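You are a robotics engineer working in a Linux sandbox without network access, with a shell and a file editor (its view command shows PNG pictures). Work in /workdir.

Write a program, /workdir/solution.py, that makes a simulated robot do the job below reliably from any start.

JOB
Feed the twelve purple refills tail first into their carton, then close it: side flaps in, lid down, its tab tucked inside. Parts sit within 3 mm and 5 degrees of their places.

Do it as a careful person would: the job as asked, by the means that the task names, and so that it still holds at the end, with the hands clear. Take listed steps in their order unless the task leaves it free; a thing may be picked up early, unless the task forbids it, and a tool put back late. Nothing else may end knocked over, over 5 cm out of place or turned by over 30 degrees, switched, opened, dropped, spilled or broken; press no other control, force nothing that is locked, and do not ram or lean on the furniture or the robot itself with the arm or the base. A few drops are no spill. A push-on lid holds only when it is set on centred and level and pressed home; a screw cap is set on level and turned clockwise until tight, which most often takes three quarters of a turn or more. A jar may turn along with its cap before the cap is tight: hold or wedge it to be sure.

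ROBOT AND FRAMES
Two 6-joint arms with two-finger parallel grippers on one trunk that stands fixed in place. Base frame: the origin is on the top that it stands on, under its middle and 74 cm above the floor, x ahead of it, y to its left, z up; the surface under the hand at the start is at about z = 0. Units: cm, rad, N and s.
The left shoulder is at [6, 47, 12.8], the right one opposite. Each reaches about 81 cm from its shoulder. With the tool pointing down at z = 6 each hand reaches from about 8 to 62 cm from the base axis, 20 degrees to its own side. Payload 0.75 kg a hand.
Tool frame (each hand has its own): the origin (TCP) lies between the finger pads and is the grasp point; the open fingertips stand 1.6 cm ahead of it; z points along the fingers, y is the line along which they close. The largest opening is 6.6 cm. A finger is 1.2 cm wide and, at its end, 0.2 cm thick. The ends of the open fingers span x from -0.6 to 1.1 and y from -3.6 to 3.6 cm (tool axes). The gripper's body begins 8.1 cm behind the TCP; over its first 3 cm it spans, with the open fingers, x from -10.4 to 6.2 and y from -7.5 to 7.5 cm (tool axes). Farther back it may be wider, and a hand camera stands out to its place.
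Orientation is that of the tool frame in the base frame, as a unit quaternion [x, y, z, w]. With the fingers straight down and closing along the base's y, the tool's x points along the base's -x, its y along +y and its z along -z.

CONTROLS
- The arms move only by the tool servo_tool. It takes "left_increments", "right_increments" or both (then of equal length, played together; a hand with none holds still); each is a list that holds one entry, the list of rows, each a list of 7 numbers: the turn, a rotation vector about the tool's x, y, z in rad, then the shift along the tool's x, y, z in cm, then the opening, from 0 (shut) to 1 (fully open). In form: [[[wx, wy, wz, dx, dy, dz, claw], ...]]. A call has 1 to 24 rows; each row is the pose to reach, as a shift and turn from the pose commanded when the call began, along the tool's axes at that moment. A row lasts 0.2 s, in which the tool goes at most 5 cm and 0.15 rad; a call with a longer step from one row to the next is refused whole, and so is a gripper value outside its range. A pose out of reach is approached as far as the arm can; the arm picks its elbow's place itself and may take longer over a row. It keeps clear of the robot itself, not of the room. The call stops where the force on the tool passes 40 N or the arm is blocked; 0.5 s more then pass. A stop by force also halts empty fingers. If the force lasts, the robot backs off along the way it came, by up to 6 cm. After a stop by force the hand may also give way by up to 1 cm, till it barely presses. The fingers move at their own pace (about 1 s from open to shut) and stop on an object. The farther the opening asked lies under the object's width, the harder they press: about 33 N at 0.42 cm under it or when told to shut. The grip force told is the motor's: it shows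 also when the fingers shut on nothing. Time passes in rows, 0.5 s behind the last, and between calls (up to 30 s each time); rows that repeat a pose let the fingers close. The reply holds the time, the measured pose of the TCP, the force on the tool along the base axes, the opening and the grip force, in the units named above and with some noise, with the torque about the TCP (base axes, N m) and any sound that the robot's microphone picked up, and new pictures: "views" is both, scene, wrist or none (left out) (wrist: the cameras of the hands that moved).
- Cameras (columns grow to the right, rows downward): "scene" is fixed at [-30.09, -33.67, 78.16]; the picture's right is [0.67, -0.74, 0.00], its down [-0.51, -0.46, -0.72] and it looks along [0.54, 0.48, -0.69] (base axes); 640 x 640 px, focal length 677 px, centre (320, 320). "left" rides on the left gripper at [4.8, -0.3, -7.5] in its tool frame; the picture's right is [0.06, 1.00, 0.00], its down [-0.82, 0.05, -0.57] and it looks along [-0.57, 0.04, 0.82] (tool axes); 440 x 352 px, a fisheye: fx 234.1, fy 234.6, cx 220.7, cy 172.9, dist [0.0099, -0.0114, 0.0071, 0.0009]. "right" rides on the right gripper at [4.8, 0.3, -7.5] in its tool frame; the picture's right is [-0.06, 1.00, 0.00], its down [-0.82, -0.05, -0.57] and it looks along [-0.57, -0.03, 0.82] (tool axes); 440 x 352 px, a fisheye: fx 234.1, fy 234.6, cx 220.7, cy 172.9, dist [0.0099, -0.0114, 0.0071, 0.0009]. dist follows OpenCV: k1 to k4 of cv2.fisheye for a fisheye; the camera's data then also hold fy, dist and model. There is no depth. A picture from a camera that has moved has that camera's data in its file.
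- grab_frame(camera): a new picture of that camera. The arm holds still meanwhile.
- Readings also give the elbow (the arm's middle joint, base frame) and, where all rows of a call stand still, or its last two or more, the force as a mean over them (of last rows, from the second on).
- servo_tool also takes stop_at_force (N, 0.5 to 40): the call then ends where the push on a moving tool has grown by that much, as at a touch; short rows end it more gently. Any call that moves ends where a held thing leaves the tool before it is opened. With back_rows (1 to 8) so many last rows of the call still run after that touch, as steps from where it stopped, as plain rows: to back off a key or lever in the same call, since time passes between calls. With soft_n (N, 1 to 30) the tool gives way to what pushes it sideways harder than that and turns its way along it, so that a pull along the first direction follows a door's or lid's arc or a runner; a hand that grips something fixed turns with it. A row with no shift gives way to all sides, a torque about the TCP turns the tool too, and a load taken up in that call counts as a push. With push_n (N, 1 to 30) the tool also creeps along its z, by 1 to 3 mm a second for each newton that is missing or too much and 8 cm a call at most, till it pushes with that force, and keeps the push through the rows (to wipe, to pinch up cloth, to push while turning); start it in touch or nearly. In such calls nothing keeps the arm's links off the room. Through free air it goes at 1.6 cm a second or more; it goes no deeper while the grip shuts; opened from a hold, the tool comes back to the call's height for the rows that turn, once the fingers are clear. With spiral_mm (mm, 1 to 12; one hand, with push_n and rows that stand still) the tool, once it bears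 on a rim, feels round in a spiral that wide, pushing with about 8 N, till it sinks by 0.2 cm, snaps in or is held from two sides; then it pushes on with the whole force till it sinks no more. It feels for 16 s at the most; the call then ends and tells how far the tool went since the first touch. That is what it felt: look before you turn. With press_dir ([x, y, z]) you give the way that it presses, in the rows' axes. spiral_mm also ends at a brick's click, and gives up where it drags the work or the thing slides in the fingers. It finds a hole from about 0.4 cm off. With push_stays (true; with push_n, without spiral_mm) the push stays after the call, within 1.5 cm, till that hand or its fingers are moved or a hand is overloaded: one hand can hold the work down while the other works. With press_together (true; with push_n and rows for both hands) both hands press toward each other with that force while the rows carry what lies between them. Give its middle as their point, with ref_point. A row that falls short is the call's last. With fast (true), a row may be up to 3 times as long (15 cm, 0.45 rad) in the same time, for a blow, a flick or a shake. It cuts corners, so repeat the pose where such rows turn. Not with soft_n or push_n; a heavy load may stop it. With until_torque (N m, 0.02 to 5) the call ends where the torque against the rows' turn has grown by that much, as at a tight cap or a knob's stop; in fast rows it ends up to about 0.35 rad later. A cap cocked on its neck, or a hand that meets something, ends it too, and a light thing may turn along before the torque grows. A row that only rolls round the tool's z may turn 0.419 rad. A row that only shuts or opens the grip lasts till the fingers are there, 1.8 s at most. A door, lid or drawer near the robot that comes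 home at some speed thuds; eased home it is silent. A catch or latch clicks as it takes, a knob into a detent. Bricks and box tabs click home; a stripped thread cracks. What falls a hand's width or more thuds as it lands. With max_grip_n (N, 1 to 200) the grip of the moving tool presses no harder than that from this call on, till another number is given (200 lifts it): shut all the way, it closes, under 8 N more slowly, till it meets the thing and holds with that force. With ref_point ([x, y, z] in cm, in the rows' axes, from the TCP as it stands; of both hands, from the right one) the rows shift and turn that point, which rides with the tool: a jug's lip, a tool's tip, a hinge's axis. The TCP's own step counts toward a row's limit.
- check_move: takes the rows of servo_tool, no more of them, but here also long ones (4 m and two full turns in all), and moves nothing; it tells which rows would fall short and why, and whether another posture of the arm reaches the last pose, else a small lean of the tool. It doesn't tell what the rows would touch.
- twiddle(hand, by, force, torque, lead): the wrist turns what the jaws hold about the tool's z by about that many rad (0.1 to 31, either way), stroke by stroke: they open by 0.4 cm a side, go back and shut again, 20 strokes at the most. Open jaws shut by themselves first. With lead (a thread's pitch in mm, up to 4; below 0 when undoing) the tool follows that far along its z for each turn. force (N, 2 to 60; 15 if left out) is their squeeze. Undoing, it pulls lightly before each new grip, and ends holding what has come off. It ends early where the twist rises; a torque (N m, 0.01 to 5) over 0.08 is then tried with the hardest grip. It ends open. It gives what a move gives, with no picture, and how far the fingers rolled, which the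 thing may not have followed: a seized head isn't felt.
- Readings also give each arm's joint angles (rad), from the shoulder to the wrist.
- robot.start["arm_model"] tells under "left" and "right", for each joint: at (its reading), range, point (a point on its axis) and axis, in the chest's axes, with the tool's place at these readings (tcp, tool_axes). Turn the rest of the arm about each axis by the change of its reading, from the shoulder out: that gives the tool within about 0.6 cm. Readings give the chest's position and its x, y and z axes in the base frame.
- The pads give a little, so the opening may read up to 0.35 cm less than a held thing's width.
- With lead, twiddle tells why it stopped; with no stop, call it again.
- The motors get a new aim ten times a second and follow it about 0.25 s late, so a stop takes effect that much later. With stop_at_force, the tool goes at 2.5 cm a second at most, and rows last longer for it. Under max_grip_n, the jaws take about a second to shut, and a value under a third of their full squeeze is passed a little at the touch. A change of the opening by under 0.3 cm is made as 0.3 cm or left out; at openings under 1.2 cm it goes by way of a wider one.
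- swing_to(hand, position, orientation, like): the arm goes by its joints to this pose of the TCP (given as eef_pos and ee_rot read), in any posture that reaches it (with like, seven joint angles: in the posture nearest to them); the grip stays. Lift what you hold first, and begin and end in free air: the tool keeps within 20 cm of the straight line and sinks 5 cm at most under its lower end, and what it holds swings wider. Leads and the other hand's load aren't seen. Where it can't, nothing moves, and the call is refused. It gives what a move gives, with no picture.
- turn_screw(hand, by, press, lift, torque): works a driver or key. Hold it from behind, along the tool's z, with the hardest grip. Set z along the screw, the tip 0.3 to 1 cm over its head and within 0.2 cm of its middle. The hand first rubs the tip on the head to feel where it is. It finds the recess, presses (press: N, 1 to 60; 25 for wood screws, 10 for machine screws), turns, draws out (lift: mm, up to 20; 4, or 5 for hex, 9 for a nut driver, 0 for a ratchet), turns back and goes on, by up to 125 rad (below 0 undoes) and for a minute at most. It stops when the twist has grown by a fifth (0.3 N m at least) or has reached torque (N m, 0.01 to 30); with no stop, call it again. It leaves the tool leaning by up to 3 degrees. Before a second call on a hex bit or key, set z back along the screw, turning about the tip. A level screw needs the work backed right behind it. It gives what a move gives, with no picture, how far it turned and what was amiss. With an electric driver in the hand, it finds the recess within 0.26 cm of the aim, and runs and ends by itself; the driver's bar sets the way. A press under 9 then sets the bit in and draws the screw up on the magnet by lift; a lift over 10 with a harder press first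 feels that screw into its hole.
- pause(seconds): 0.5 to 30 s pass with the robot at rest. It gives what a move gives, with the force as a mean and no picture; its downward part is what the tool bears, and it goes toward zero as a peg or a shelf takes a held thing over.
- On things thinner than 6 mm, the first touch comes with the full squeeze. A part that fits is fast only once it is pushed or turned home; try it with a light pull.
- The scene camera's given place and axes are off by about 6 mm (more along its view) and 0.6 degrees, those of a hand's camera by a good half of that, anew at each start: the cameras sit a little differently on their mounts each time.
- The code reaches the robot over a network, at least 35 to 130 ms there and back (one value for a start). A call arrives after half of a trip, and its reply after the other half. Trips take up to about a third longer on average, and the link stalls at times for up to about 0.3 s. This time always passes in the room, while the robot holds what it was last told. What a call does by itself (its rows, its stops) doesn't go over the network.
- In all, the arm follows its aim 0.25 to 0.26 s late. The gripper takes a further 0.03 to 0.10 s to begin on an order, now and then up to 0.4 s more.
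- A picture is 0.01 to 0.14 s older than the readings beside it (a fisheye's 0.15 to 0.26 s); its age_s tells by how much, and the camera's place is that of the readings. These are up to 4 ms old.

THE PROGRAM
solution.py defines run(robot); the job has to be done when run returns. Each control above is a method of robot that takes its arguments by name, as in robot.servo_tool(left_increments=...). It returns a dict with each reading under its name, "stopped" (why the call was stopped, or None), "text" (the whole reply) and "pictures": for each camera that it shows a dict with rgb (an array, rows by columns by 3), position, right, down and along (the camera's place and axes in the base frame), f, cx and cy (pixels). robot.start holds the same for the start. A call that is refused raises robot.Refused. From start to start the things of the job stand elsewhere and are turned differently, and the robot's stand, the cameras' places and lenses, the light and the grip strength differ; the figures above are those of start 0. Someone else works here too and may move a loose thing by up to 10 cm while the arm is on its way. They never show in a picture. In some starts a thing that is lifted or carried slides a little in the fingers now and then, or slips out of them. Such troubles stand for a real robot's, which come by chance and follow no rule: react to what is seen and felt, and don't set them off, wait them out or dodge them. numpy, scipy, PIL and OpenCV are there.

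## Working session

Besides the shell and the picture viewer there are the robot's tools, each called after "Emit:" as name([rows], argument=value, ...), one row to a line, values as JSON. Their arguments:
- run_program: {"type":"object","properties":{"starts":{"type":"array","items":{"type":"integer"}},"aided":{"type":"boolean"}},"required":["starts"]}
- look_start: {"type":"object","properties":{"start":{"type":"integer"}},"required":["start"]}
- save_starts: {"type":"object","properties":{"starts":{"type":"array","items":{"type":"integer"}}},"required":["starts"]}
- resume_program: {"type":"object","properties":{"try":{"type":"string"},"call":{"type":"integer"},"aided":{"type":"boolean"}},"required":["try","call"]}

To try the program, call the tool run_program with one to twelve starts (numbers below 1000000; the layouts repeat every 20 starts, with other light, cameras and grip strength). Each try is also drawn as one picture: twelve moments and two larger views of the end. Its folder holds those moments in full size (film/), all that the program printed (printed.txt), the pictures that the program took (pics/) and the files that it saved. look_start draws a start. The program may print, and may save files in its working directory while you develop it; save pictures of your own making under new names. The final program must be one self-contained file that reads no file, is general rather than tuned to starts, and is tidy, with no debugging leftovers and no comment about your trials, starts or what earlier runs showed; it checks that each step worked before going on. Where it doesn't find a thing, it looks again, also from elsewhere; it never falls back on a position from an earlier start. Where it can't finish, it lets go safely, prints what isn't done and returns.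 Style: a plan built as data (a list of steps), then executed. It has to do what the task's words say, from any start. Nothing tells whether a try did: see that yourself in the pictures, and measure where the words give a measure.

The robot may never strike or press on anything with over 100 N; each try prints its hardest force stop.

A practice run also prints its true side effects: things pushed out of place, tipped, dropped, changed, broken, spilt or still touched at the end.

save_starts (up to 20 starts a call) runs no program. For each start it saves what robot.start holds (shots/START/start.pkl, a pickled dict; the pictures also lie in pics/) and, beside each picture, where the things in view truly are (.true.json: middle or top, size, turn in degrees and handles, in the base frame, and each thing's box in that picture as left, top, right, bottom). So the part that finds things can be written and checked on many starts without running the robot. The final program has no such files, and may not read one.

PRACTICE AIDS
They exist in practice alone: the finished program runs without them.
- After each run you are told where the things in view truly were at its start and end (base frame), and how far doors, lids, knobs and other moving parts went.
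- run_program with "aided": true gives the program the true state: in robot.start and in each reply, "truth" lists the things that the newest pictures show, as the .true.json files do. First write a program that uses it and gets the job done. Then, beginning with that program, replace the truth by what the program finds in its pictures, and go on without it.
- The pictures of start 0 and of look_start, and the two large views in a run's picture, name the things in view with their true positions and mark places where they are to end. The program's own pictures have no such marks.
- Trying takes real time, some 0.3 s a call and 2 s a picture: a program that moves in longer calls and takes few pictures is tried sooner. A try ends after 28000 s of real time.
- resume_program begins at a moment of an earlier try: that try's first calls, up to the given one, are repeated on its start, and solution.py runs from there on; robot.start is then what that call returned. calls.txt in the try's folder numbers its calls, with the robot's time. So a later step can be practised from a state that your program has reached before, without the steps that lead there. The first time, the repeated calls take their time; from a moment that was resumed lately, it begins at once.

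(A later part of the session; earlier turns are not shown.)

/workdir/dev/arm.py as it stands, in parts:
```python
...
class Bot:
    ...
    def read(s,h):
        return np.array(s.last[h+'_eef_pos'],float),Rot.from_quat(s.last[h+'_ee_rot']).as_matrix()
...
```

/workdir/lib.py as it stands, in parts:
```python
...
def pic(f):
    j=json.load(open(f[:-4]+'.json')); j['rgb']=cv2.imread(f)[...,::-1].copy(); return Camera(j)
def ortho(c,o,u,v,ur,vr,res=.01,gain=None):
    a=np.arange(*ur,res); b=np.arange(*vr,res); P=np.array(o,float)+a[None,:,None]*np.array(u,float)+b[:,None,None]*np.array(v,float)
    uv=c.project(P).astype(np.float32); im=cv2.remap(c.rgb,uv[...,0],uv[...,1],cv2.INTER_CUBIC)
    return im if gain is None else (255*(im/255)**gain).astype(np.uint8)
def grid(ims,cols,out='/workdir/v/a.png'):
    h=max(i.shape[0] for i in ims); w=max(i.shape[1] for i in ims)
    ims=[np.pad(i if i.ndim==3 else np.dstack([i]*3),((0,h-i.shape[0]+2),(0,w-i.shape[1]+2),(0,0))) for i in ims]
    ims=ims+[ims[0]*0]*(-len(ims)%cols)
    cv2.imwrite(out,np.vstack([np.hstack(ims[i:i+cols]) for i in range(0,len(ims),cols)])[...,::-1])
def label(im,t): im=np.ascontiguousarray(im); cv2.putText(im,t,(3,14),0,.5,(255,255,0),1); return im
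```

Emit:
run_program(starts=[1], aided=true)

```text
start 1: the program ran to its end; ended at 20 s after 20 calls; force stops 0; side effects: none; picture: runs/010_start1/film.png
truly, at the start (base frame, cm): purple ink refill middle [14.8, 14.0, 10.3], turned -180.0 degrees; purple ink refill middle [22.8, 14.0, 10.3], turned -180.0 degrees; purple ink refill middle [14.8, 18.5, 10.3], turned -180.0 degrees; purple ink refill middle [22.8, 18.5, 10.3], turned -180.0 degrees; purple ink refill middle [14.8, 23.0, 10.3], turned -180.0 degrees; purple ink refill middle [22.8, 23.0, 10.3], turned -180.0 degrees; purple ink refill middle [14.8, -13.0, 10.3], turned -180.0 degrees; purple ink refill middle [22.8, -13.0, 10.3], turned -180.0 degrees; purple ink refill middle [14.8, -17.5, 10.3], turned -180.0 degrees; purple ink refill middle [22.8, -17.5, 10.3], turned -180.0 degrees; purple ink refill middle [14.8, -22.0, 10.3], turned -180.0 degrees; purple ink refill middle [22.8, -22.0, 10.3], turned -180.0 degrees; purple ink carton tuck tab middle [23.4, 0.5, 24.1], turned to 12.0 degrees (shut 100.0, open 0.0); purple ink carton lid middle [22.0, 0.5, 21.7], turned to 122.0 degrees (shut 0.0, open 150.0); purple ink carton left flap middle [18.9, 3.6, 21.1], turned to 112.0 degrees (shut 0.0, open 140.0); purple ink carton right flap middle [19.0, -2.7, 21.0], turned to 118.0 degrees (shut 0.0, open 140.0)
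truly, at the end (base frame, cm): purple ink refill middle [14.8, 14.0, 10.3], turned -180.0 degrees; purple ink refill middle [22.8, 14.0, 10.3], turned -180.0 degrees; purple ink refill middle [14.8, 18.5, 10.3], turned -180.0 degrees; purple ink refill middle [22.8, 18.5, 10.3], turned -180.0 degrees; purple ink refill middle [14.8, 23.0, 10.3], turned -180.0 degrees; purple ink refill middle [22.8, 23.0, 10.3], turned -180.0 degrees; purple ink refill middle [14.8, -13.0, 10.3], turned -180.0 degrees; purple ink refill middle [22.8, -13.0, 10.3], turned -180.0 degrees; purple ink refill middle [14.8, -17.5, 10.3], turned -180.0 degrees; purple ink refill middle [22.8, -17.5, 10.3], turned -180.0 degrees; purple ink refill middle [14.8, -22.0, 10.3], turned -180.0 degrees; purple ink refill middle [22.8, -22.0, 10.3], turned -180.0 degrees; purple ink carton left flap middle [18.9, 3.6, 21.1], turned to 112.0 degrees (shut 0.0, open 140.0); purple ink carton tuck tab middle [23.4, 0.5, 24.1], turned to 12.0 degrees (shut 100.0, open 0.0); purple ink carton right flap middle [19.0, -2.7, 21.0], turned to 118.0 degrees (shut 0.0, open 140.0); purple ink carton lid middle [22.0, 0.5, 21.7], turned to 122.0 degrees (shut 0.0, open 150.0)
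truly, parts that move: purple ink carton tuck tab turns from 100 (shut) to 0 (open) degrees: 12 at the start, 12 to 12 on the way, 12 at the end; purple ink carton lid turns from 0 (shut) to 150 (open) degrees: 122 at the start, 122 to 122 on the way, 122 at the end; purple ink carton left flap turns from 0 (shut) to 140 (open) degrees: 112 at the start, 112 to 112 on the way, 112 at the end; purple ink carton right flap turns from 0 (shut) to 140 (open) degrees: 118 at the start, 118 to 118 on the way, 118 at the end
```

```bash
cd /workdir; cat > t13.py <<'E'
exec(open('lib.py').read())
ims=[]
for f in sorted(glob.glob('runs/010_start1/pics/*_right.png'))[1:]:
    c=pic(f); c=c.at(np.zeros(3),np.eye(3))
    ims.append(label(ortho(c,[0,0,1],[-1,0,0],[0,-1,0],(-.3,.3),(-.35,.7),.0016),f[-13:]))
grid(ims,5,'v/b.png')
E
python3 t13.py
```

```text
(no output)
```

View /workdir/v/b.png

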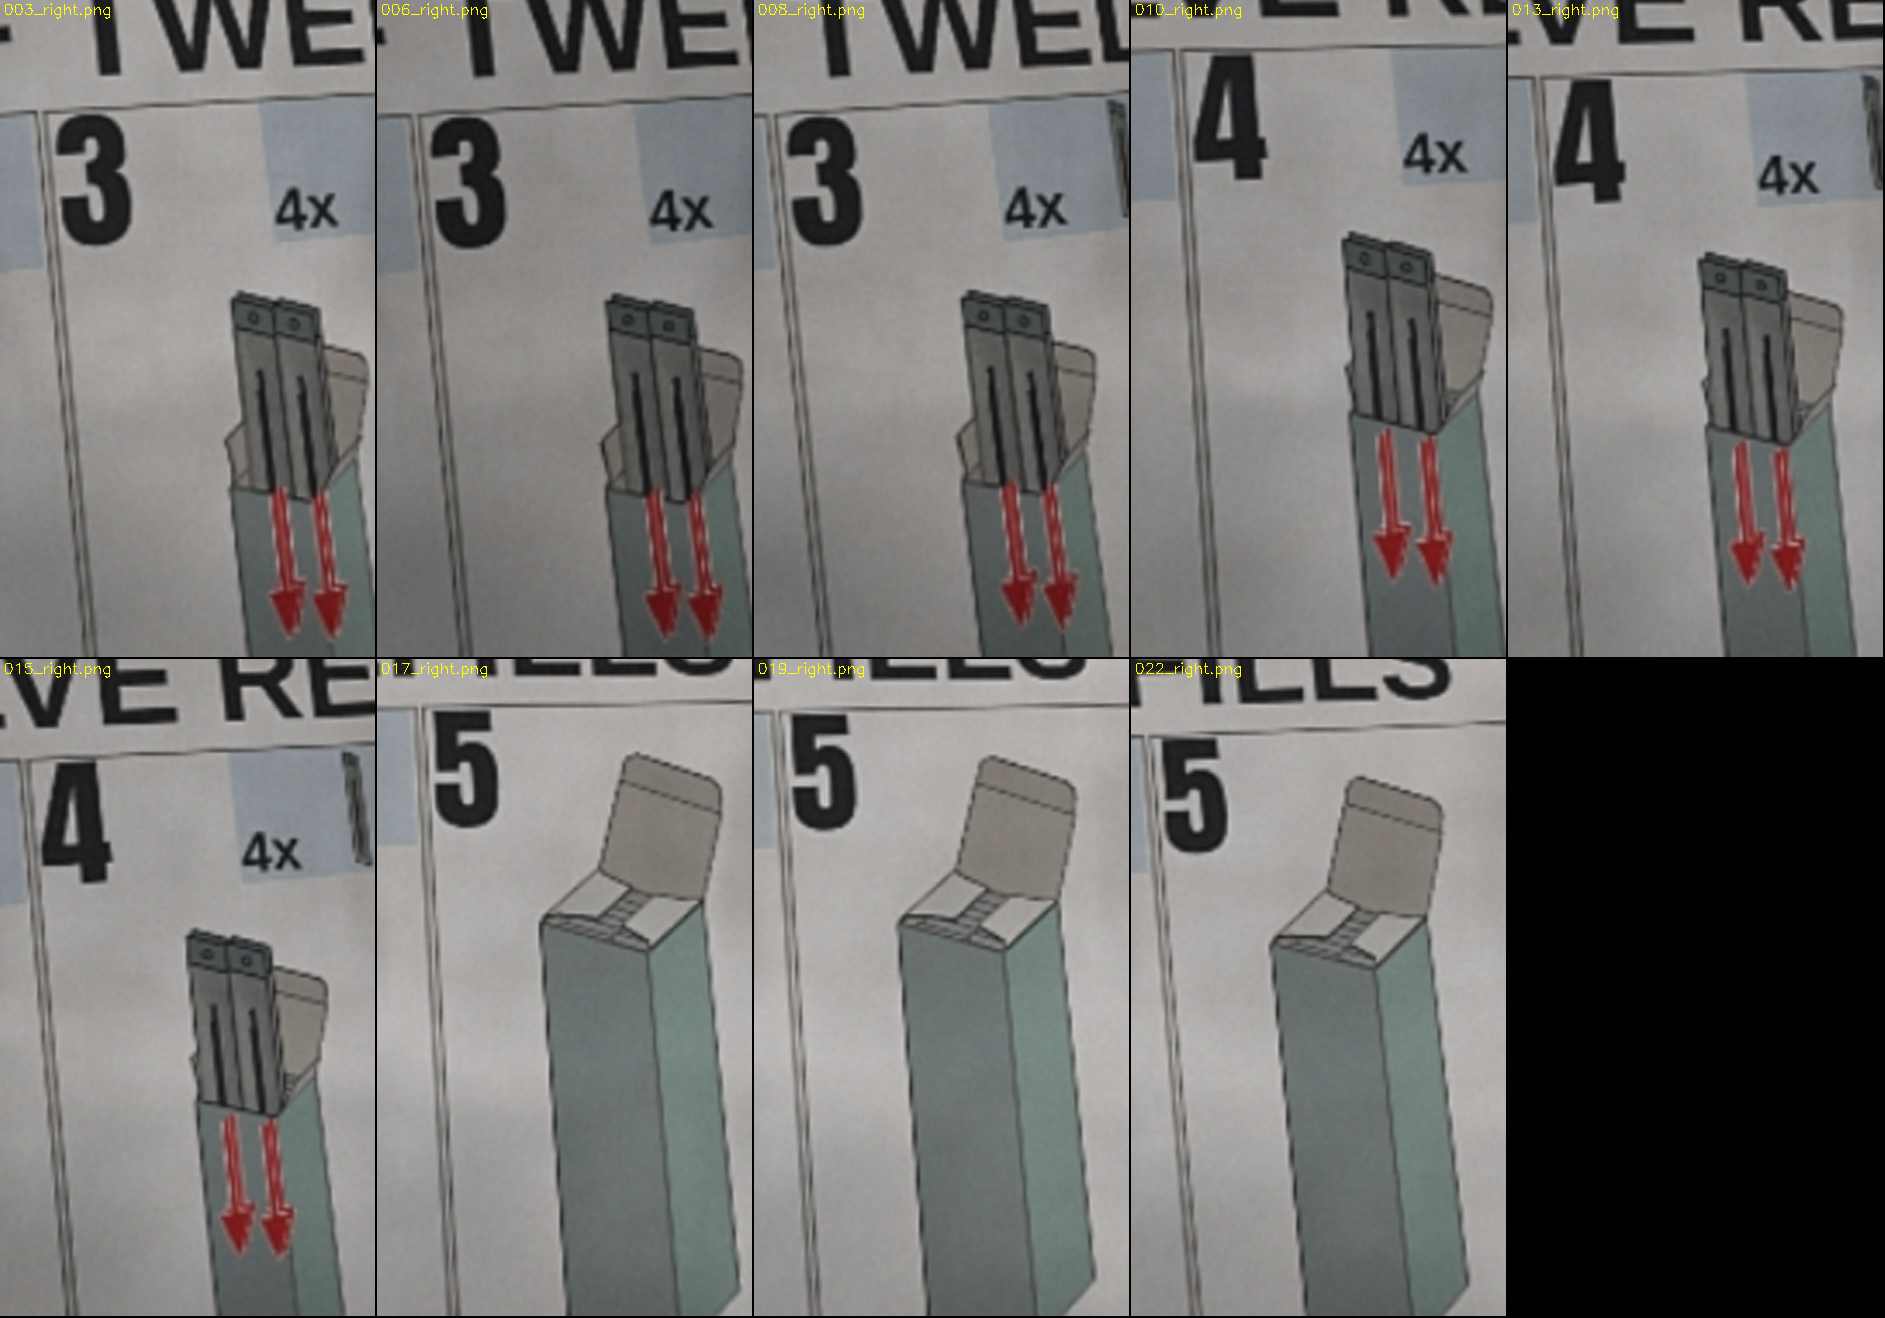

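```bash
cd /workdir; ls; ls src runs; cat mk.sh; cat src/a_geo.py src/b_board.py
```

```text
ba.pkl
ba.py
dev
dump.py
lib.py
mk.sh
mont.py
pics
runs
shots
show.py
solution.py
src
start0
t1.py
t10.py
t11.py
t12.py
t13.py
t2.py
t3.py
t4.py
t5.py
t6.py
t7.py
t8.py
t9.py
v
runs:
002_start1
003_start0
004_start0
005_start0
006_start0
007_start0
008_start0
009_start0
009_start1
009_start3
010_start1

src:
a_geo.py
b_board.py
c_arm.py
e5.py
z_dbg.py
#!/bin/sh
cd /workdir/src; cat "$@" > ../solution.py
"""Feeds twelve refills into their carton and closes it.

All poses are given in the frame of the work board: its origin is on the table under the carton,
x points to the lid's hinge, y along the racks, z up. Lengths are in cm.
"""
import copy

import cv2
import numpy as np
from scipy.ndimage import map_coordinates
from scipy.spatial.transform import Rotation

# ---------------------------------------------------------------- geometry


def unit(v):
    return np.asarray(v, float) / np.linalg.norm(v)


def turn(rotvec):
    return cv2.Rodrigues(np.asarray(rotvec, float))[0]


def turn_of(R):
    return Rotation.from_matrix(R).as_rotvec()


def axes(z, x):
    z = unit(z)
    x = unit(np.asarray(x, float) - z * np.dot(x, z))
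    return np.stack([x, np.cross(z, x), z], 1)


class Camera:
    """A pinhole or fisheye camera at position p with axes R (right, down, along)."""

    def __init__(self, picture):
        self.rgb = picture["rgb"]
        self.p = np.array(picture["position"], float)
        self.R = axes(picture["along"], picture["right"])
        self.f = np.array([picture["f"], picture.get("fy", picture["f"])], float)
        self.c = np.array([picture["cx"], picture["cy"]], float)
        self.k = np.array(picture["dist"], float) if picture.get("model") == "fisheye" else None

    def at(self, p, R):
        other = copy.copy(self)
        other.p, other.R = p, R
        return other

    def nudged(self, step):
        return self.at(self.p + step[:3], turn(step[3:]) @ self.R)

    def _bulge(self, angle):
        return np.polyval([*self.k[::-1], 1], angle * angle)

    def project(self, points):
        q = (np.asarray(points, float) - self.p) @ self.R
        if self.k is None:
            return q[..., :2] / q[..., 2:] * self.f + self.c
        r = np.linalg.norm(q[..., :2], axis=-1, keepdims=True) + 1e-12
        angle = np.arctan2(r, q[..., 2:])
        return q[..., :2] / r * angle * self._bulge(angle) * self.f + self.c

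    def rays(self, pixels):
        m = (np.asarray(pixels, float) - self.c) / self.f
        if self.k is None:
            d = np.concatenate([m, np.ones_like(m[..., :1])], -1)
        else:
            r = np.linalg.norm(m, axis=-1, keepdims=True) + 1e-12
            angle = r
            for _ in range(5):
                angle = r / self._bulge(angle)
            d = np.concatenate([m / r * np.sin(angle), np.cos(angle)], -1)
        return d @ self.R.T / np.linalg.norm(d, axis=-1, keepdims=True)

    def normals(self, points, tangents):
        """Pixels of points on edges, the edges' normals there, and their pixels per cm."""
        uv = self.project(points)
        t = (self.project(points + 0.02 * tangents) - uv) / 0.02
        scale = np.linalg.norm(t, axis=1) + 1e-9
        return uv, np.stack([-t[:, 1], t[:, 0]], 1) / scale[:, None], scale

    def slopes(self, points, normals):
        """How far points move along their normals in the picture as the camera is nudged."""
        uv = self.project(points)
        return np.stack([((self.nudged(e * 1e-4).project(points) - uv) * normals).sum(1) / 1e-4
                         for e in np.eye(6)], 1)


def sample(image, uv):
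    return map_coordinates(image, [uv[..., 1], uv[..., 0]], order=1, mode="nearest")


def blurred(image, sigma=0.7):
    return cv2.GaussianBlur(image.astype(np.float32), (0, 0), sigma)


def warmth(rgb):
    """Red less blue: high on wood, low on the mat."""
    image = blurred(rgb)
    return image[..., 0] - image[..., 2]


def steepest_rise(image, uv, normals, reach):
    """Offset along each normal of the steepest rise of the image, and its height."""
    s = np.arange(-reach - 1, reach + 1.01, 0.5)
    profile = sample(image, uv[:, None] + s[None, :, None] * normals[:, None])
    rise, s = profile[:, 4:] - profile[:, :-4], s[2:-2]
    j = np.clip((rise * (1 - 0.3 * (s / reach) ** 2)).argmax(1), 1, len(s) - 2)
    a, b, c = (rise[np.arange(len(j)), j + i] for i in (-1, 0, 1))
    return s[j] + 0.5 * np.clip(0.5 * (a - c) / np.minimum(a - 2 * b + c, -1e-6), -1, 1), b


def robust_step(slopes, offsets, scale, stiffness, strain):
    """The step that explains the offsets, outliers aside, against a prior already off by strain."""
    step = np.zeros(slopes.shape[1])
    for _ in range(8):
        w = 1 / (1 + ((offsets - slopes @ step) / scale) ** 2)
        step = np.linalg.solve(slopes.T @ (slopes * w[:, None]) + stiffness,
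                               slopes.T @ (w * offsets) - stiffness @ strain)
    return step, offsets - slopes @ step


# ---------------------------------------------------------------- the work board

RIM, HALF_X, HALF_Y = 20.1, 2.05, 2.7      # the carton's mouth
FLOOR = 1.5                                # the carton's floor
FLAP, LID, TAB = 1.85, 4.1, 1.3            # lengths from the creases
LENGTH, WIDTH, SLOT_FOOT = 18.0, 2.7, 1.3  # a refill, and where its tail stands in a rack
SLOTS = [(x, side * y) for y in (22.5, 18.0, 13.5) for x in (-4.0, 4.0) for side in (1, -1)]

# The mat, the carton's holder and the four racks, as pairs of opposite corners.
BLOCKS = np.array([((-8.37, -26.86, 0.829), (8.37, 26.86, 0.83)),
                   ((-3.83, -4.22, 0.83), (3.83, 4.22, 6.97))]
                  + [((x - 1.62, y - 7.21, 0.83), (x + 1.62, y + 7.21, 6.02))
                     for x in (-4, 4) for y in (-18, 18)])
CARTON = [((-2.2, -2.85, 6), (2.2, 2.85, 20.1)), ((-2.1, -3.7, 20), (2.1, 3.7, 22)),
          ((2, -2.8, 20), (3.4, 2.8, 22.5)), ((3, -2.8, 21.5), (5.3, 2.8, 25))]
EDGE_BIAS = 0.48                           # px by which wood bleeds into the mat


def block_edges(step):
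    """Points along all edges of the blocks, their directions and their blocks' numbers."""
    rows = []
    for i, (low, high) in enumerate(BLOCKS):
        for a in range(3):
            u, v = (a + 1) % 3, (a + 2) % 3
            n = max(1, int((high[a] - low[a]) / step))
            for pu in (low[u], high[u]):
                for pv in (low[v], high[v]):
                    part = np.zeros((n, 7))
                    part[:, a] = low[a] + (high[a] - low[a]) * (np.arange(n) + 0.5) / n
                    part[:, u], part[:, v], part[:, 3 + a], part[:, 6] = pu, pv, 1, i
                    rows.append(part)
    rows = np.concatenate(rows)
    return rows[:, :3], rows[:, 3:6], rows[:, 6].astype(int)


EDGES = block_edges(0.6)


def first_hit(origin, rays, boxes):
    """The number of the box that each ray meets first (-1: none), and the distance."""
    d = np.where(abs(rays) < 1e-9, 1e-9, rays)[:, None, :]
    a, b = (boxes[None, :, 0] - origin) / d, (boxes[None, :, 1] - origin) / d
    near, far = np.minimum(a, b).max(-1), np.maximum(a, b).min(-1)
    t = np.where((near < far) & (near > 0), near, 1e3)
    return np.where(t.min(1) < 1e3, t.argmin(1), -1), t.min(1)


def solids(slots):
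    """The blocks and all that stands on them and may hide them."""
    refills = [((x - 0.3, y - 1.45, 6), (x + 0.3, y + 1.45, 19.4)) for x, y in slots]
    return np.concatenate([BLOCKS, np.array(CARTON + refills, float)])


def outline(camera, slots, free):
    """Edge points at which wood borders on the mat in this view, with normals toward the wood."""
    points, tangents, block = EDGES
    low, high = BLOCKS[block, 0], BLOCKS[block, 1]
    facing = ((points <= low + 1e-6) & (camera.p < low)) | ((points >= high - 1e-6) & (camera.p > high))
    uv, n, scale = camera.normals(points, tangents)
    keep = np.where(block == 0, points[:, 2] >= high[:, 2] - 1e-6, facing.sum(1) == 1)
    keep &= ((points - camera.p) @ camera.R[:, 2] > 1) & (scale > 0.6)
    keep &= ((uv > 4) & (uv < np.array(free.shape[::-1]) - 5)).all(1) & (sample(free, uv) > 0.5)
    points, uv, n, block, facing = points[keep], uv[keep], n[keep], block[keep], facing[keep]
    ahead, behind = (first_hit(camera.p, camera.rays(uv + s * n), solids(slots))[0] for s in (2.5, -2.5))
    keep = (ahead == 0) != (behind == 0)
    keep &= np.where(ahead == 0, behind, ahead) == np.where(block == 0, -1, block)
    n = n * np.where(ahead == 0, -1, 1)[:, None]
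    inward = camera.rays(uv + 2 * n)
    beside = camera.p + inward * first_hit(camera.p, inward, BLOCKS)[1][:, None]
    keep &= (block == 0) | ((abs(beside - points) * facing).sum(1) < 0.01)
    return points[keep], uv[keep], n[keep]


def contrast(image, free, uv, normals, gap):
    """Mean rise of the image across many candidate outlines at once."""
    def pick(source, q):
        return source[np.clip(q[..., 1] + 0.5, 0, source.shape[0] - 1).astype(int),
                      np.clip(q[..., 0] + 0.5, 0, source.shape[1] - 1).astype(int)]
    rise = pick(image, uv + gap * normals) - pick(image, uv - gap * normals)
    limit = 0.5 * np.ptp(np.percentile(image, [10, 90]))
    return (np.clip(rise, -limit, limit) * pick(free, uv)).mean(-1)


def aim(camera, slots, free, span):
    """Turns the camera, by up to span degrees about each axis, onto the board's outline."""
    points, uv, n = (a[::2] for a in outline(camera, slots, np.ones_like(free)))
    if len(points) < 20:
        return camera
    steps = np.radians(np.arange(-span, span + 0.01, 1.0))
    grid = np.array([(a, b, c) for a in steps for b in steps for c in steps[::2]])
    flow = np.stack([(camera.nudged(np.r_[0, 0, 0, camera.R @ e * 0.02]).project(points) - uv) / 0.02
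                     for e in np.eye(3)], -1)
    score = contrast(blurred(warmth(camera.rgb), 1.5), free, uv + np.einsum("nij,gj->gni", flow, grid), n, 3)
    return camera.nudged(np.r_[0, 0, 0, camera.R @ grid[score.argmax()]])


def fit_board(camera, slots, free, prior, stiffness):
    """The camera's pose that lays the outline onto the picture, and the share of it that matches."""
    image = warmth(camera.rgb)
    for reach in (8, 5, 3, 2, 2, 2):
        points, uv, n = outline(camera, slots, free)
        if len(points) < 40:
            return camera, 0.0
        offset, rise = steepest_rise(image, uv, n, reach)
        good = rise > max(2.0, 0.25 * np.percentile(rise, 75))
        strain = np.r_[camera.p - prior.p, turn_of(camera.R @ prior.R.T)]
        step, rest = robust_step(camera.slopes(points[good], n[good]), offset[good] - EDGE_BIAS,
                                 max(0.5, reach / 4), stiffness, strain)
        camera = camera.nudged(step)
    return camera, float((abs(rest) < 0.7).sum() / len(points))


def find_board(picture, slots):
    """The board's origin and axes in the base frame from a scene picture, or None."""
    camera = Camera(picture)
    free = np.ones(camera.rgb.shape[:2], np.float32)
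    image = blurred(warmth(camera.rgb), 2.5)
    middle = np.array([24.0, 0, 0])
    shifts = np.array([(x, y, 0) for x in np.arange(-16, 16.1) for y in np.arange(-20, 20.1)])
    best = []
    for yaw in np.radians(np.arange(-30, 31, 3)):
        R = turn([0, 0, yaw])
        view = camera.at(R.T @ (camera.p - middle), R.T @ camera.R)
        points, _, n = (a[::2] for a in outline(view, slots, free))
        if len(points) > 20:
            score = contrast(image, free, view.project(points + (shifts @ R)[:, None]), n, 4)
            best.append((score.max(), middle + shifts[score.argmax()], R))
    for _, origin, R in sorted(best, key=lambda b: -b[0])[:3]:
        view = camera.at(R.T @ (camera.p - origin), R.T @ camera.R)
        view, match = fit_board(view, slots, free, view, np.diag([0.1] * 3 + [30.0] * 3))
        if match > 0.45:
            R = camera.R @ view.R.T
            origin = camera.p - R @ view.p
            ray = unit(origin - camera.p)
            return origin - ray * origin[2] / ray[2], turn([0, 0, turn_of(R)[2]])
    return None
```

```bash
cd /workdir; cat src/c_arm.py src/z_dbg.py src/e5.py; cat lib.py mont.py t13.py
```

```text
# ---------------------------------------------------------------- the arms

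OPENING = 6.6
# A finger's outline as its hand's camera sees it, wide open, in the tool frame.
FINGER = np.array([[1.852, 5.299, -3.171], [0.858, 3.332, 1.637], [-0.105, 3.286, 1.532], [-2.067, 3.772, -4.5]])
TIP = np.array([-0.1, 0, 1.55])            # the lowest corner of the shut fingers
POSTURE = [0.8, -0.4, 0, 2.0, 0.5, 0.9, 2.3]
DEAD_BAND = np.array([4, 8, 5.5, 3.5, 3.5, 3.5]) * 1e-3   # rad that a joint trails its aim by friction


class Trouble(Exception):
    """A step could not be done."""


def camera_mount(picture, p, R):
    """A hand camera's true pose in its tool frame, from the outline of the open fingers."""
    given = Camera(picture)
    given = given.at(R.T @ (given.p - p), R.T @ given.R)
    image = np.sqrt(blurred(given.rgb).mean(2))
    points, tangents = [], []
    for side in (1, -1):
        corners = FINGER * [1, side, 1]
        for i, (first, last, count) in enumerate([(0.05, 0.92, 14), (0.25, 0.75, 5), (0.04, 0.95, 24)]):
            edge = corners[i + 1] - corners[i]
            points += [corners[i] + t * edge for t in np.linspace(first, last, count)]
            tangents += [side * unit(edge)] * count
    points, tangents = np.array(points), np.array(tangents)
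    stiffness = np.diag(1 / np.array([0.9, 0.9, 1.2, 0.0105, 0.0105, 0.0105]) ** 2)
    strain = np.zeros(6)
    for reach in (20, 12, 6, 3, 2):
        camera = given.nudged(strain)
        uv, n, _ = camera.normals(points, tangents)
        offset, rise = steepest_rise(image, uv, n, reach)
        good = rise > 0.3 * np.median(rise)
        strain = strain + robust_step(camera.slopes(points[good], n[good]), offset[good],
                                      max(0.5, reach / 5), stiffness, strain)[0]
    return given.nudged(strain)


def past_fingers(mount, width):
    """1 where a hand's camera sees past its own fingers, else 0."""
    height, breadth = mount.rgb.shape[:2]
    free = np.ones((height, breadth), np.uint8)
    for side, far in ((1, breadth + 50), (-1, -50)):
        a, b, c, d = (FINGER - [0, (OPENING - width) / 2, 0]) * [1, side, 1]
        uv = mount.project([a, (a + b) / 2, b, c, d, d + 0.45 * (d - c)])
        corners = np.vstack([[far, uv[0, 1] - 12], uv[0] - [0, 10], uv[1:],
                             [uv[-1, 0], height + 50], [far, height + 50]])
        cv2.fillPoly(free, [np.round(corners).astype(np.int32)], 0)
    return cv2.erode(free, np.ones((9, 9), np.uint8)).astype(np.float32)


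class Arm:
    """One arm, steered in the board's frame. Its camera tells how far the readings are off."""

    def __init__(self, cell, name):
        self.cell, self.robot, self.name = cell, cell.robot, name
        self.side = 1 if name == "left" else -1
        self.model = {key: np.array(value) for key, value in self.robot.start["arm_model"][name].items()}
        self.aim = self.reading()
        self.claw = min(1.0, self.width() / OPENING)
        self.slack = np.zeros(6)
        self.mount = None
        self.shift, self.twist = np.zeros(3), np.eye(3)
        self.located = False

    def reading(self):
        state = self.cell.state
        return (np.array(state[self.name + "_eef_pos"], float),
                Rotation.from_quat(state[self.name + "_ee_rot"]).as_matrix())

    def width(self):
        return self.cell.state[self.name + "_grip_width"]

    def pose(self):
        """Where the tool truly is on the board."""
        p, R = self.reading()
        return self.cell.axes.T @ (p - self.cell.origin) + self.shift, self.twist @ self.cell.axes.T @ R

    def as_read(self, p, R):
        return self.cell.origin + self.cell.axes @ (p - self.shift), self.cell.axes @ self.twist.T @ R

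    def tilted(self, tilt, roll=0.0):
        """Fingers closing along x, leaning by tilt toward this arm, their ends swung to +x by roll."""
        s, c = np.sin(np.radians(tilt)), np.cos(np.radians(tilt))
        return turn([0, -np.radians(roll), 0]) @ axes([0, -self.side * s, -c], [0, -self.side * c, s])

    def jacobian(self, joints):
        model, R, t, lines = self.model, np.eye(3), np.zeros(3), []
        for axis, point, angle in zip(model["axis"], model["point"], joints - model["at"]):
            lines.append((R @ axis, R @ point + t))
            step = turn(axis * angle)
            t, R = t + R @ (point - step @ point), R @ step
        tcp = R @ model["tcp"] + t
        return np.array([np.r_[np.cross(a, tcp - o), a] for a, o in lines if a.any()]).T

    def rows(self, way, speed):
        """Aims that lead the tool along the way, each joint's friction allowed for."""
        joints = np.array(self.cell.state[self.name + "_joint angles"], float)
        driven = self.model["axis"].any(1)
        p, R = self.reading()
        lead, lead_turn, slack = self.aim[0] - p, self.aim[1] @ R.T, self.slack
        for goal, goal_R in (self.as_read(np.asarray(q, float), Q) for q, Q in way):
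            step = np.r_[goal - p, turn_of(goal_R @ R.T)]
            count = int(max(np.linalg.norm(step[:3]) / speed, np.linalg.norm(step[3:]) / 0.1)) + 1
            for _ in range(count):
                p, R = p + step[:3] / count, turn(step[3:] / count) @ R
                J = self.jacobian(joints)
                change = np.linalg.lstsq(J, step / count, rcond=1e-4)[0]
                joints[driven] += change
                slack = np.where(abs(change) * count > 0.001, DEAD_BAND * np.sign(change), slack)
                extra = J @ (slack - self.slack)
                yield p + lead + extra[:3], turn(extra[3:]) @ lead_turn @ R, slack

    def play(self, aims, **options):
        """Sends the aims; False where the robot stopped short."""
        for i in range(0, len(aims), 24):
            p0, R0 = self.aim
            part = aims[i:i + 24]
            rows = [[*map(float, turn_of(R0.T @ R)), *map(float, R0.T @ (p - p0)), float(self.claw)]
                    for p, R, _ in part]
            reply = self.cell.call("servo_tool", **{self.name + "_increments": [rows]}, **options)
            self.aim, self.slack = part[-1][:2], part[-1][2]
            if reply["stopped"]:
                self.aim = self.reading()
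                return False
        return True

    def move(self, *way, speed=2.5, claw=None, **options):
        """Goes through the poses (position, axes) at speed cm a row."""
        if claw is not None:
            self.claw = claw
        aims = list(self.rows(way, speed))
        return self.play(aims + aims[-1:], **options)

    def settle(self, p, R, within=0.1, tries=3, speed=1.5):
        for _ in range(tries):
            now, now_R = self.pose()
            if np.linalg.norm(now - p) < within and np.linalg.norm(turn_of(R @ now_R.T)) < within / 15:
                break
            self.move((p, R), speed=speed)

    def grip(self, claw, rows=4, **options):
        self.claw = claw
        return self.play([(*self.aim, self.slack)] * rows, **options)

    def swing(self, p, R):
        p, R = self.as_read(np.asarray(p, float), R)
        self.cell.call("swing_to", hand=self.name, position=p.tolist(), like=POSTURE,
                       orientation=Rotation.from_matrix(R).as_quat().tolist())
        self.aim, self.slack = (p, R), np.zeros(6)

    def camera(self):
        """A new picture, placed on the board by the readings."""
        p, R = self.pose()
        return Camera(self.cell.picture(self.name)).at(p + R @ self.mount.p, R @ self.mount.R)

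    def locate(self):
        """Corrects the readings by a picture of the board; returns the camera, or None."""
        guess = self.camera()
        free = past_fingers(self.mount, self.width())
        stiffness = np.diag([0.1] * 3 + [30.0] * 3)
        for span in ((3, 9) if self.located else (9,)):
            camera, match = fit_board(aim(guess, self.cell.slots, free, span), self.cell.slots, free, guess, stiffness)
            if match > 0.55:
                before, before_R = self.pose()
                R = camera.R @ self.mount.R.T
                self.shift = self.shift + camera.p - R @ self.mount.p - before
                self.twist = R @ before_R.T @ self.twist
                self.located, self.match = True, match
                return camera
        return None


class Cell:
    """The robot, its newest readings and what is known of the board."""

    def __init__(self, robot):
        self.robot, self.state = robot, dict(robot.start)
        self.origin, self.axes = np.zeros(3), np.eye(3)
        self.slots = list(SLOTS)
        self.arms = {name: Arm(self, name) for name in ("left", "right")}

    def call(self, control, **arguments):
        reply = getattr(self.robot, control)(**arguments)
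        self.state.update(reply)
        return reply

    def picture(self, camera):
        return self.call("grab_frame", camera=camera)["pictures"][camera]


# ---- development hooks
import pickle
np.set_printoptions(precision=2,suppress=True,linewidth=170)
class D: n=0; truth=None; O=None; log=[]; cell=None; seen={}; loud=True
_call=Cell.call
def call(self,control,**a):
    r=_call(self,control,**a); D.n+=1; D.cell=self
    if D.O is None and self.robot.start.get('truth'):
        D.O=np.array([18.8,0.5,0])
        for t in self.robot.start['truth']:
            if t['name'].endswith('lid'): D.O=np.array([18.8,t['pivot'][1],0])
    if r.get('truth') and control=='grab_frame': D.truth=r['truth']
    if r.get('stopped'): print(f'[{D.n}] STOPPED',r['stopped'])
    if control!='grab_frame':
        for w in ('hear','sound','click','thud'):
            if w in r['text']: print(f'[{D.n}] SOUND',[l for l in r['text'].split('\n') if w in l]); break
    return r
Cell.call=call
def keep(arm,cam,tag):
    pickle.dump(dict(rgb=cam.rgb,p=cam.p,R=cam.R,f=cam.f,c=cam.c,k=cam.k,arm=arm.name,pose=arm.pose(),mount=(arm.mount.p,arm.mount.R),truth=D.truth,O=D.O,slots=list(arm.cell.slots),
        poses={h:a.pose() for h,a in arm.cell.arms.items()},state={k:v for k,v in arm.cell.state.items() if k not in('pictures','arm_model','text','truth')}),open(f'{D.n:04d}_{arm.name[0]}_{tag}.pkl','wb'))
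_locate=Arm.locate
def locate(self,*a,**k):
    import sys; tag=sys._getframe(1).f_code.co_name
    p0,R0=self.pose(); cam=_locate(self,*a,**k); p,R=self.pose()
    if D.loud or cam is None: print(f'[{D.n}] {self.name[0]} {tag}','LOST' if cam is None else '',p,'jump',p-p0,np.degrees(turn_of(R@R0.T)).round(1),'m',round(getattr(self,'match',0),2))
    if cam is not None: keep(self,cam,tag)
    return cam
Arm.locate=locate
def tr(what='pr',tag=''):
    if D.truth is None: return
    parts={};ref=[]
    for t in D.truth:
        c=np.array(t['centre'])-D.O
        if 'now' in t: parts[t['name'][18:]]=t['now']; parts.update({'hinge':(np.array(t['pivot'])-D.O).round(1).tolist()} if t['name'].endswith('lid') else {})
        elif 'carton' in t['name']: parts['carton']=(c.round(1).tolist(),t['yaw'],t['tilt'])
        elif not any(np.linalg.norm(c-[x,y,10.3])<.25 for x,y in SLOTS): ref.append((round(c[0],1),round(c[1],1),round(c[2],1),t['tilt']))
    print(f'[{D.n}]   {tag}',dict(sorted(parts.items())) if 'p' in what else '',' '.join('(%g %g %g|%g)'%r for r in sorted(ref,key=lambda r:(r[1]>0,-r[0]))) if 'r' in what else '')
def state_of(cell):
    print('STATE',D.n,repr(dict(origin=cell.origin.tolist(),axes=cell.axes.tolist(),slots=cell.slots,O=None if D.O is None else D.O.tolist(),n=D.n,arms={h:dict(aim=[a.aim[0].tolist(),a.aim[1].tolist()],claw=a.claw,slack=a.slack.tolist(),shift=a.shift.tolist(),twist=a.twist.tolist(),mount=[a.mount.p.tolist(),a.mount.R.tolist(),a.mount.f.tolist(),a.mount.c.tolist(),a.mount.k.tolist()],model={k:v.tolist() for k,v in a.model.items()}) for h,a in cell.arms.items()})),file=open(f'state_{D.n}.txt','w'))
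def restore(robot,S):
    robot.start.setdefault('arm_model',{h:S['arms'][h]['model'] for h in S['arms']})
    if 'left_eef_pos' not in robot.start: robot.start.update(robot.pause(seconds=.5))
    cell=Cell(robot); cell.origin=np.array(S['origin']); cell.axes=np.array(S['axes']); cell.slots=S['slots']; D.n=S['n']; D.O=None if S['O'] is None else np.array(S['O'])
    for h,a in cell.arms.items():
        s=S['arms'][h]; a.aim=tuple(map(np.array,s['aim'])); a.claw=s['claw']; a.slack,a.shift,a.twist=(np.array(s[k]) for k in('slack','shift','twist')); a.located=True
        m=Camera.__new__(Camera); m.p,m.R,m.f,m.c,m.k=map(np.array,s['mount']); m.rgb=np.zeros((352,440,3),np.uint8); a.mount=m
    return cell
def begin(robot):
    cell=Cell(robot); cell.origin,cell.axes=find_board(robot.start['pictures']['scene'],SLOTS)
    for h,a in cell.arms.items(): a.mount=camera_mount(robot.start['pictures'][h],*a.reading())
    for h,a in cell.arms.items():
        p,R=a.pose(); a.move(([8,a.side*max(22,abs(p[1])),33],R))
    for h,a in cell.arms.items():
        a.swing([0,20*a.side,30],a.tilted(40)); a.locate(); a.settle([0,20*a.side,30],a.tilted(40),.3); a.locate()
    return cell
def run(robot):
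    D.loud=False
    cell=begin(robot); L,Rr=cell.arms.values()
    for a in (L,Rr): a.move(([0,25*a.side,29],a.tilted(40)))
    try: fill(cell)
    except Trouble as e: print('TROUBLE',e); cell.picture('scene'); tr()
    state_of(cell)
def must(a):
    if a.locate() is None: raise Trouble('lost')
def fill(cell):
    L,Rr=cell.arms.values()
    for i,(sx,sy) in enumerate(SLOTS):
        a,o=(L,Rr) if sy>0 else (Rr,L); sg=a.side; R=a.tilted(40); k=i//2
        print('--- refill',i)
        g=np.array([sx,sy+.5*sg,18.9])
        a.move(([sx,sy,26],R),(g+[0,0,3.4],R),claw=.4); must(a); a.settle(g+[0,0,3.4],R,.3,1)
        a.move((g,R),speed=1.2); must(a); a.settle(g,R,.15,2)
        a.grip(0,5); p,Rt=a.pose()
        if a.width()<.03: raise Trouble('missed')
        foot=Rt.T@(np.array([sx,sy,SLOT_FOOT])-p); foot[1]=0; up=Rt.T@[0,0,1.]; up[1]=0; up=unit(up)
        cell.slots.remove((sx,sy))
        def held(f,lean=0):
            Q=axes([np.sin(np.radians(lean)),0,np.cos(np.radians(lean))],[0,1,0])@axes(up,R.T@[0,1,0]).T
            return np.array(f,float)-Q@foot,Q
        def say(tag):
            p,Rt=a.pose(); c=p+Rt@(foot+9*up); t=min((np.array(t['centre'])-D.O for t in D.truth if 'refill' in t['name']),key=lambda v:np.linalg.norm(v-c),default=c*np.nan)
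            print('   ',tag,'foot',p+Rt@foot,'lean',np.degrees(Rt@up)[:2].round(1),'w',a.width(),'true-pred',(t-c).round(1),'m',round(a.match,2))
            if a.width()<.03: raise Trouble('dropped')
        a.move((p+[0,0,6],Rt),speed=1.2)
        xf=1.6-.64*k; xe=min(xf,max(xf-.7,-1.55)); y=-1.3*sg; ye=y*.7
        a.move(held([sx,sy,24.5]),held([-.5,6*sg,24.5]),held([xe,0,24]))
        must(a); a.settle(*held([xe,ye,22.5]),.2,2); must(a); say('over'); cell.picture('scene'); 
        a.settle(*held([xe,ye,21]),.1)
        for z,x,yy,look in ((18.5,xe,ye,0),(15.5,xe,y,1),(12,xe,y,0),(8,xe,y,1),(4.5,xe,y,1)):
            f0=cell.state[a.name+'_wrist_force']
            ok=a.move(held([x,yy,z]),speed=.5,stop_at_force=12); p,Rt=a.pose(); e=p+Rt@foot-[x,yy,z]
            if look: must(a); p,Rt=a.pose()
            print('      ',z,e,p+Rt@foot-[x,yy,z],np.subtract(cell.state[a.name+'_wrist_force'],f0).round(0))
            if not ok: say('jam'); tr(); raise Trouble('jam')
        a.settle(*held([xf,y,3.8],.7),.08,speed=.5); must(a); say('down')
        a.grip(.12,4); p,Rt=a.pose(); a.move((p+[0,0,2.5],Rt),speed=1); a.move(([0,0,26],R),claw=1); must(a); tr('r')
        a.move(([0,25*sg,29],R))
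import pickle,glob,json,time,sys
for f in ('a_geo','b_board','c_arm'): exec(open(f'/workdir/src/{f}.py').read())
np.set_printoptions(precision=2,suppress=True,linewidth=170)
def load(f):
    d=pickle.load(open(f,'rb')); c=Camera.__new__(Camera)
    for k in ('rgb','p','R','f','c','k'): setattr(c,k,d[k])
    d['cam']=c; m=c.at(*d['mount']); d['M']=m; return d
def pic(f):
    j=json.load(open(f[:-4]+'.json')); j['rgb']=cv2.imread(f)[...,::-1].copy(); return Camera(j)
def ortho(c,o,u,v,ur,vr,res=.01,gain=None):
    a=np.arange(*ur,res); b=np.arange(*vr,res); P=np.array(o,float)+a[None,:,None]*np.array(u,float)+b[:,None,None]*np.array(v,float)
    uv=c.project(P).astype(np.float32); im=cv2.remap(c.rgb,uv[...,0],uv[...,1],cv2.INTER_CUBIC)
    return im if gain is None else (255*(im/255)**gain).astype(np.uint8)
def grid(ims,cols,out='/workdir/v/a.png'):
    h=max(i.shape[0] for i in ims); w=max(i.shape[1] for i in ims)
    ims=[np.pad(i if i.ndim==3 else np.dstack([i]*3),((0,h-i.shape[0]+2),(0,w-i.shape[1]+2),(0,0))) for i in ims]
    ims=ims+[ims[0]*0]*(-len(ims)%cols)
    cv2.imwrite(out,np.vstack([np.hstack(ims[i:i+cols]) for i in range(0,len(ims),cols)])[...,::-1])
def label(im,t): im=np.ascontiguousarray(im); cv2.putText(im,t,(3,14),0,.5,(255,255,0),1); return im
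import sys
from PIL import Image, ImageDraw
def mont(files,out='v/a.png',cols=3,scale=1.2,crop=None,gain=1.0):
    ims=[Image.open(f).convert('RGB') for f in files]
    if crop: ims=[i.crop(crop) for i in ims]
    w,h=[int(x*scale) for x in ims[0].size]
    W=Image.new('RGB',(w*min(cols,len(ims)),h*((len(ims)+cols-1)//cols)))
    for k,(i,f) in enumerate(zip(ims,files)):
        s=min(w/i.size[0],h/i.size[1]); i=i.resize((int(i.size[0]*s),int(i.size[1]*s)),Image.LANCZOS)
        if gain!=1: i=i.point(lambda v:int(255*(v/255)**(1/gain)))
        ImageDraw.Draw(i).text((3,3),f.split('/')[-1],fill=(255,255,0)); W.paste(i,(k%cols*w,k//cols*h))
    W.save(out)
if __name__=='__main__':
    import argparse
    a=argparse.ArgumentParser(); a.add_argument('f',nargs='+'); a.add_argument('-o',default='v/a.png'); a.add_argument('-c',type=int,default=3); a.add_argument('-s',type=float,default=1.2); a.add_argument('-g',type=float,default=1); a.add_argument('-k',type=int,nargs=4)
    a=a.parse_args(); mont(a.f,a.o,a.c,a.s,a.k,a.g)
exec(open('lib.py').read())
ims=[]
for f in sorted(glob.glob('runs/010_start1/pics/*_right.png'))[1:]:
    c=pic(f); c=c.at(np.zeros(3),np.eye(3))
    ims.append(label(ortho(c,[0,0,1],[-1,0,0],[0,-1,0],(-.3,.3),(-.35,.7),.0016),f[-13:]))
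grid(ims,5,'v/b.png')
```

```bash
cd /workdir; python t13.py; ls runs/010_start1/pics; ls start0/pics; ls shots/0 shots/0/*
```

```text
000_left.json
000_left.png
000_right.json
000_right.png
000_scene.json
000_scene.png
003_right.json
003_right.png
006_right.json
006_right.png
008_right.json
008_right.png
010_right.json
010_right.png
013_right.json
013_right.png
015_right.json
015_right.png
017_right.json
017_right.png
019_right.json
019_right.png
022_right.json
022_right.png
000_left.json
000_left.png
000_right.json
000_right.png
000_scene.json
000_scene.png
shots/0/start.pkl

shots/0:
pics
start.pkl

shots/0/pics:
000_left.json
000_left.png
000_left.true.json
000_right.json
000_right.png
000_right.true.json
000_scene.json
000_scene.png
000_scene.true.json
```

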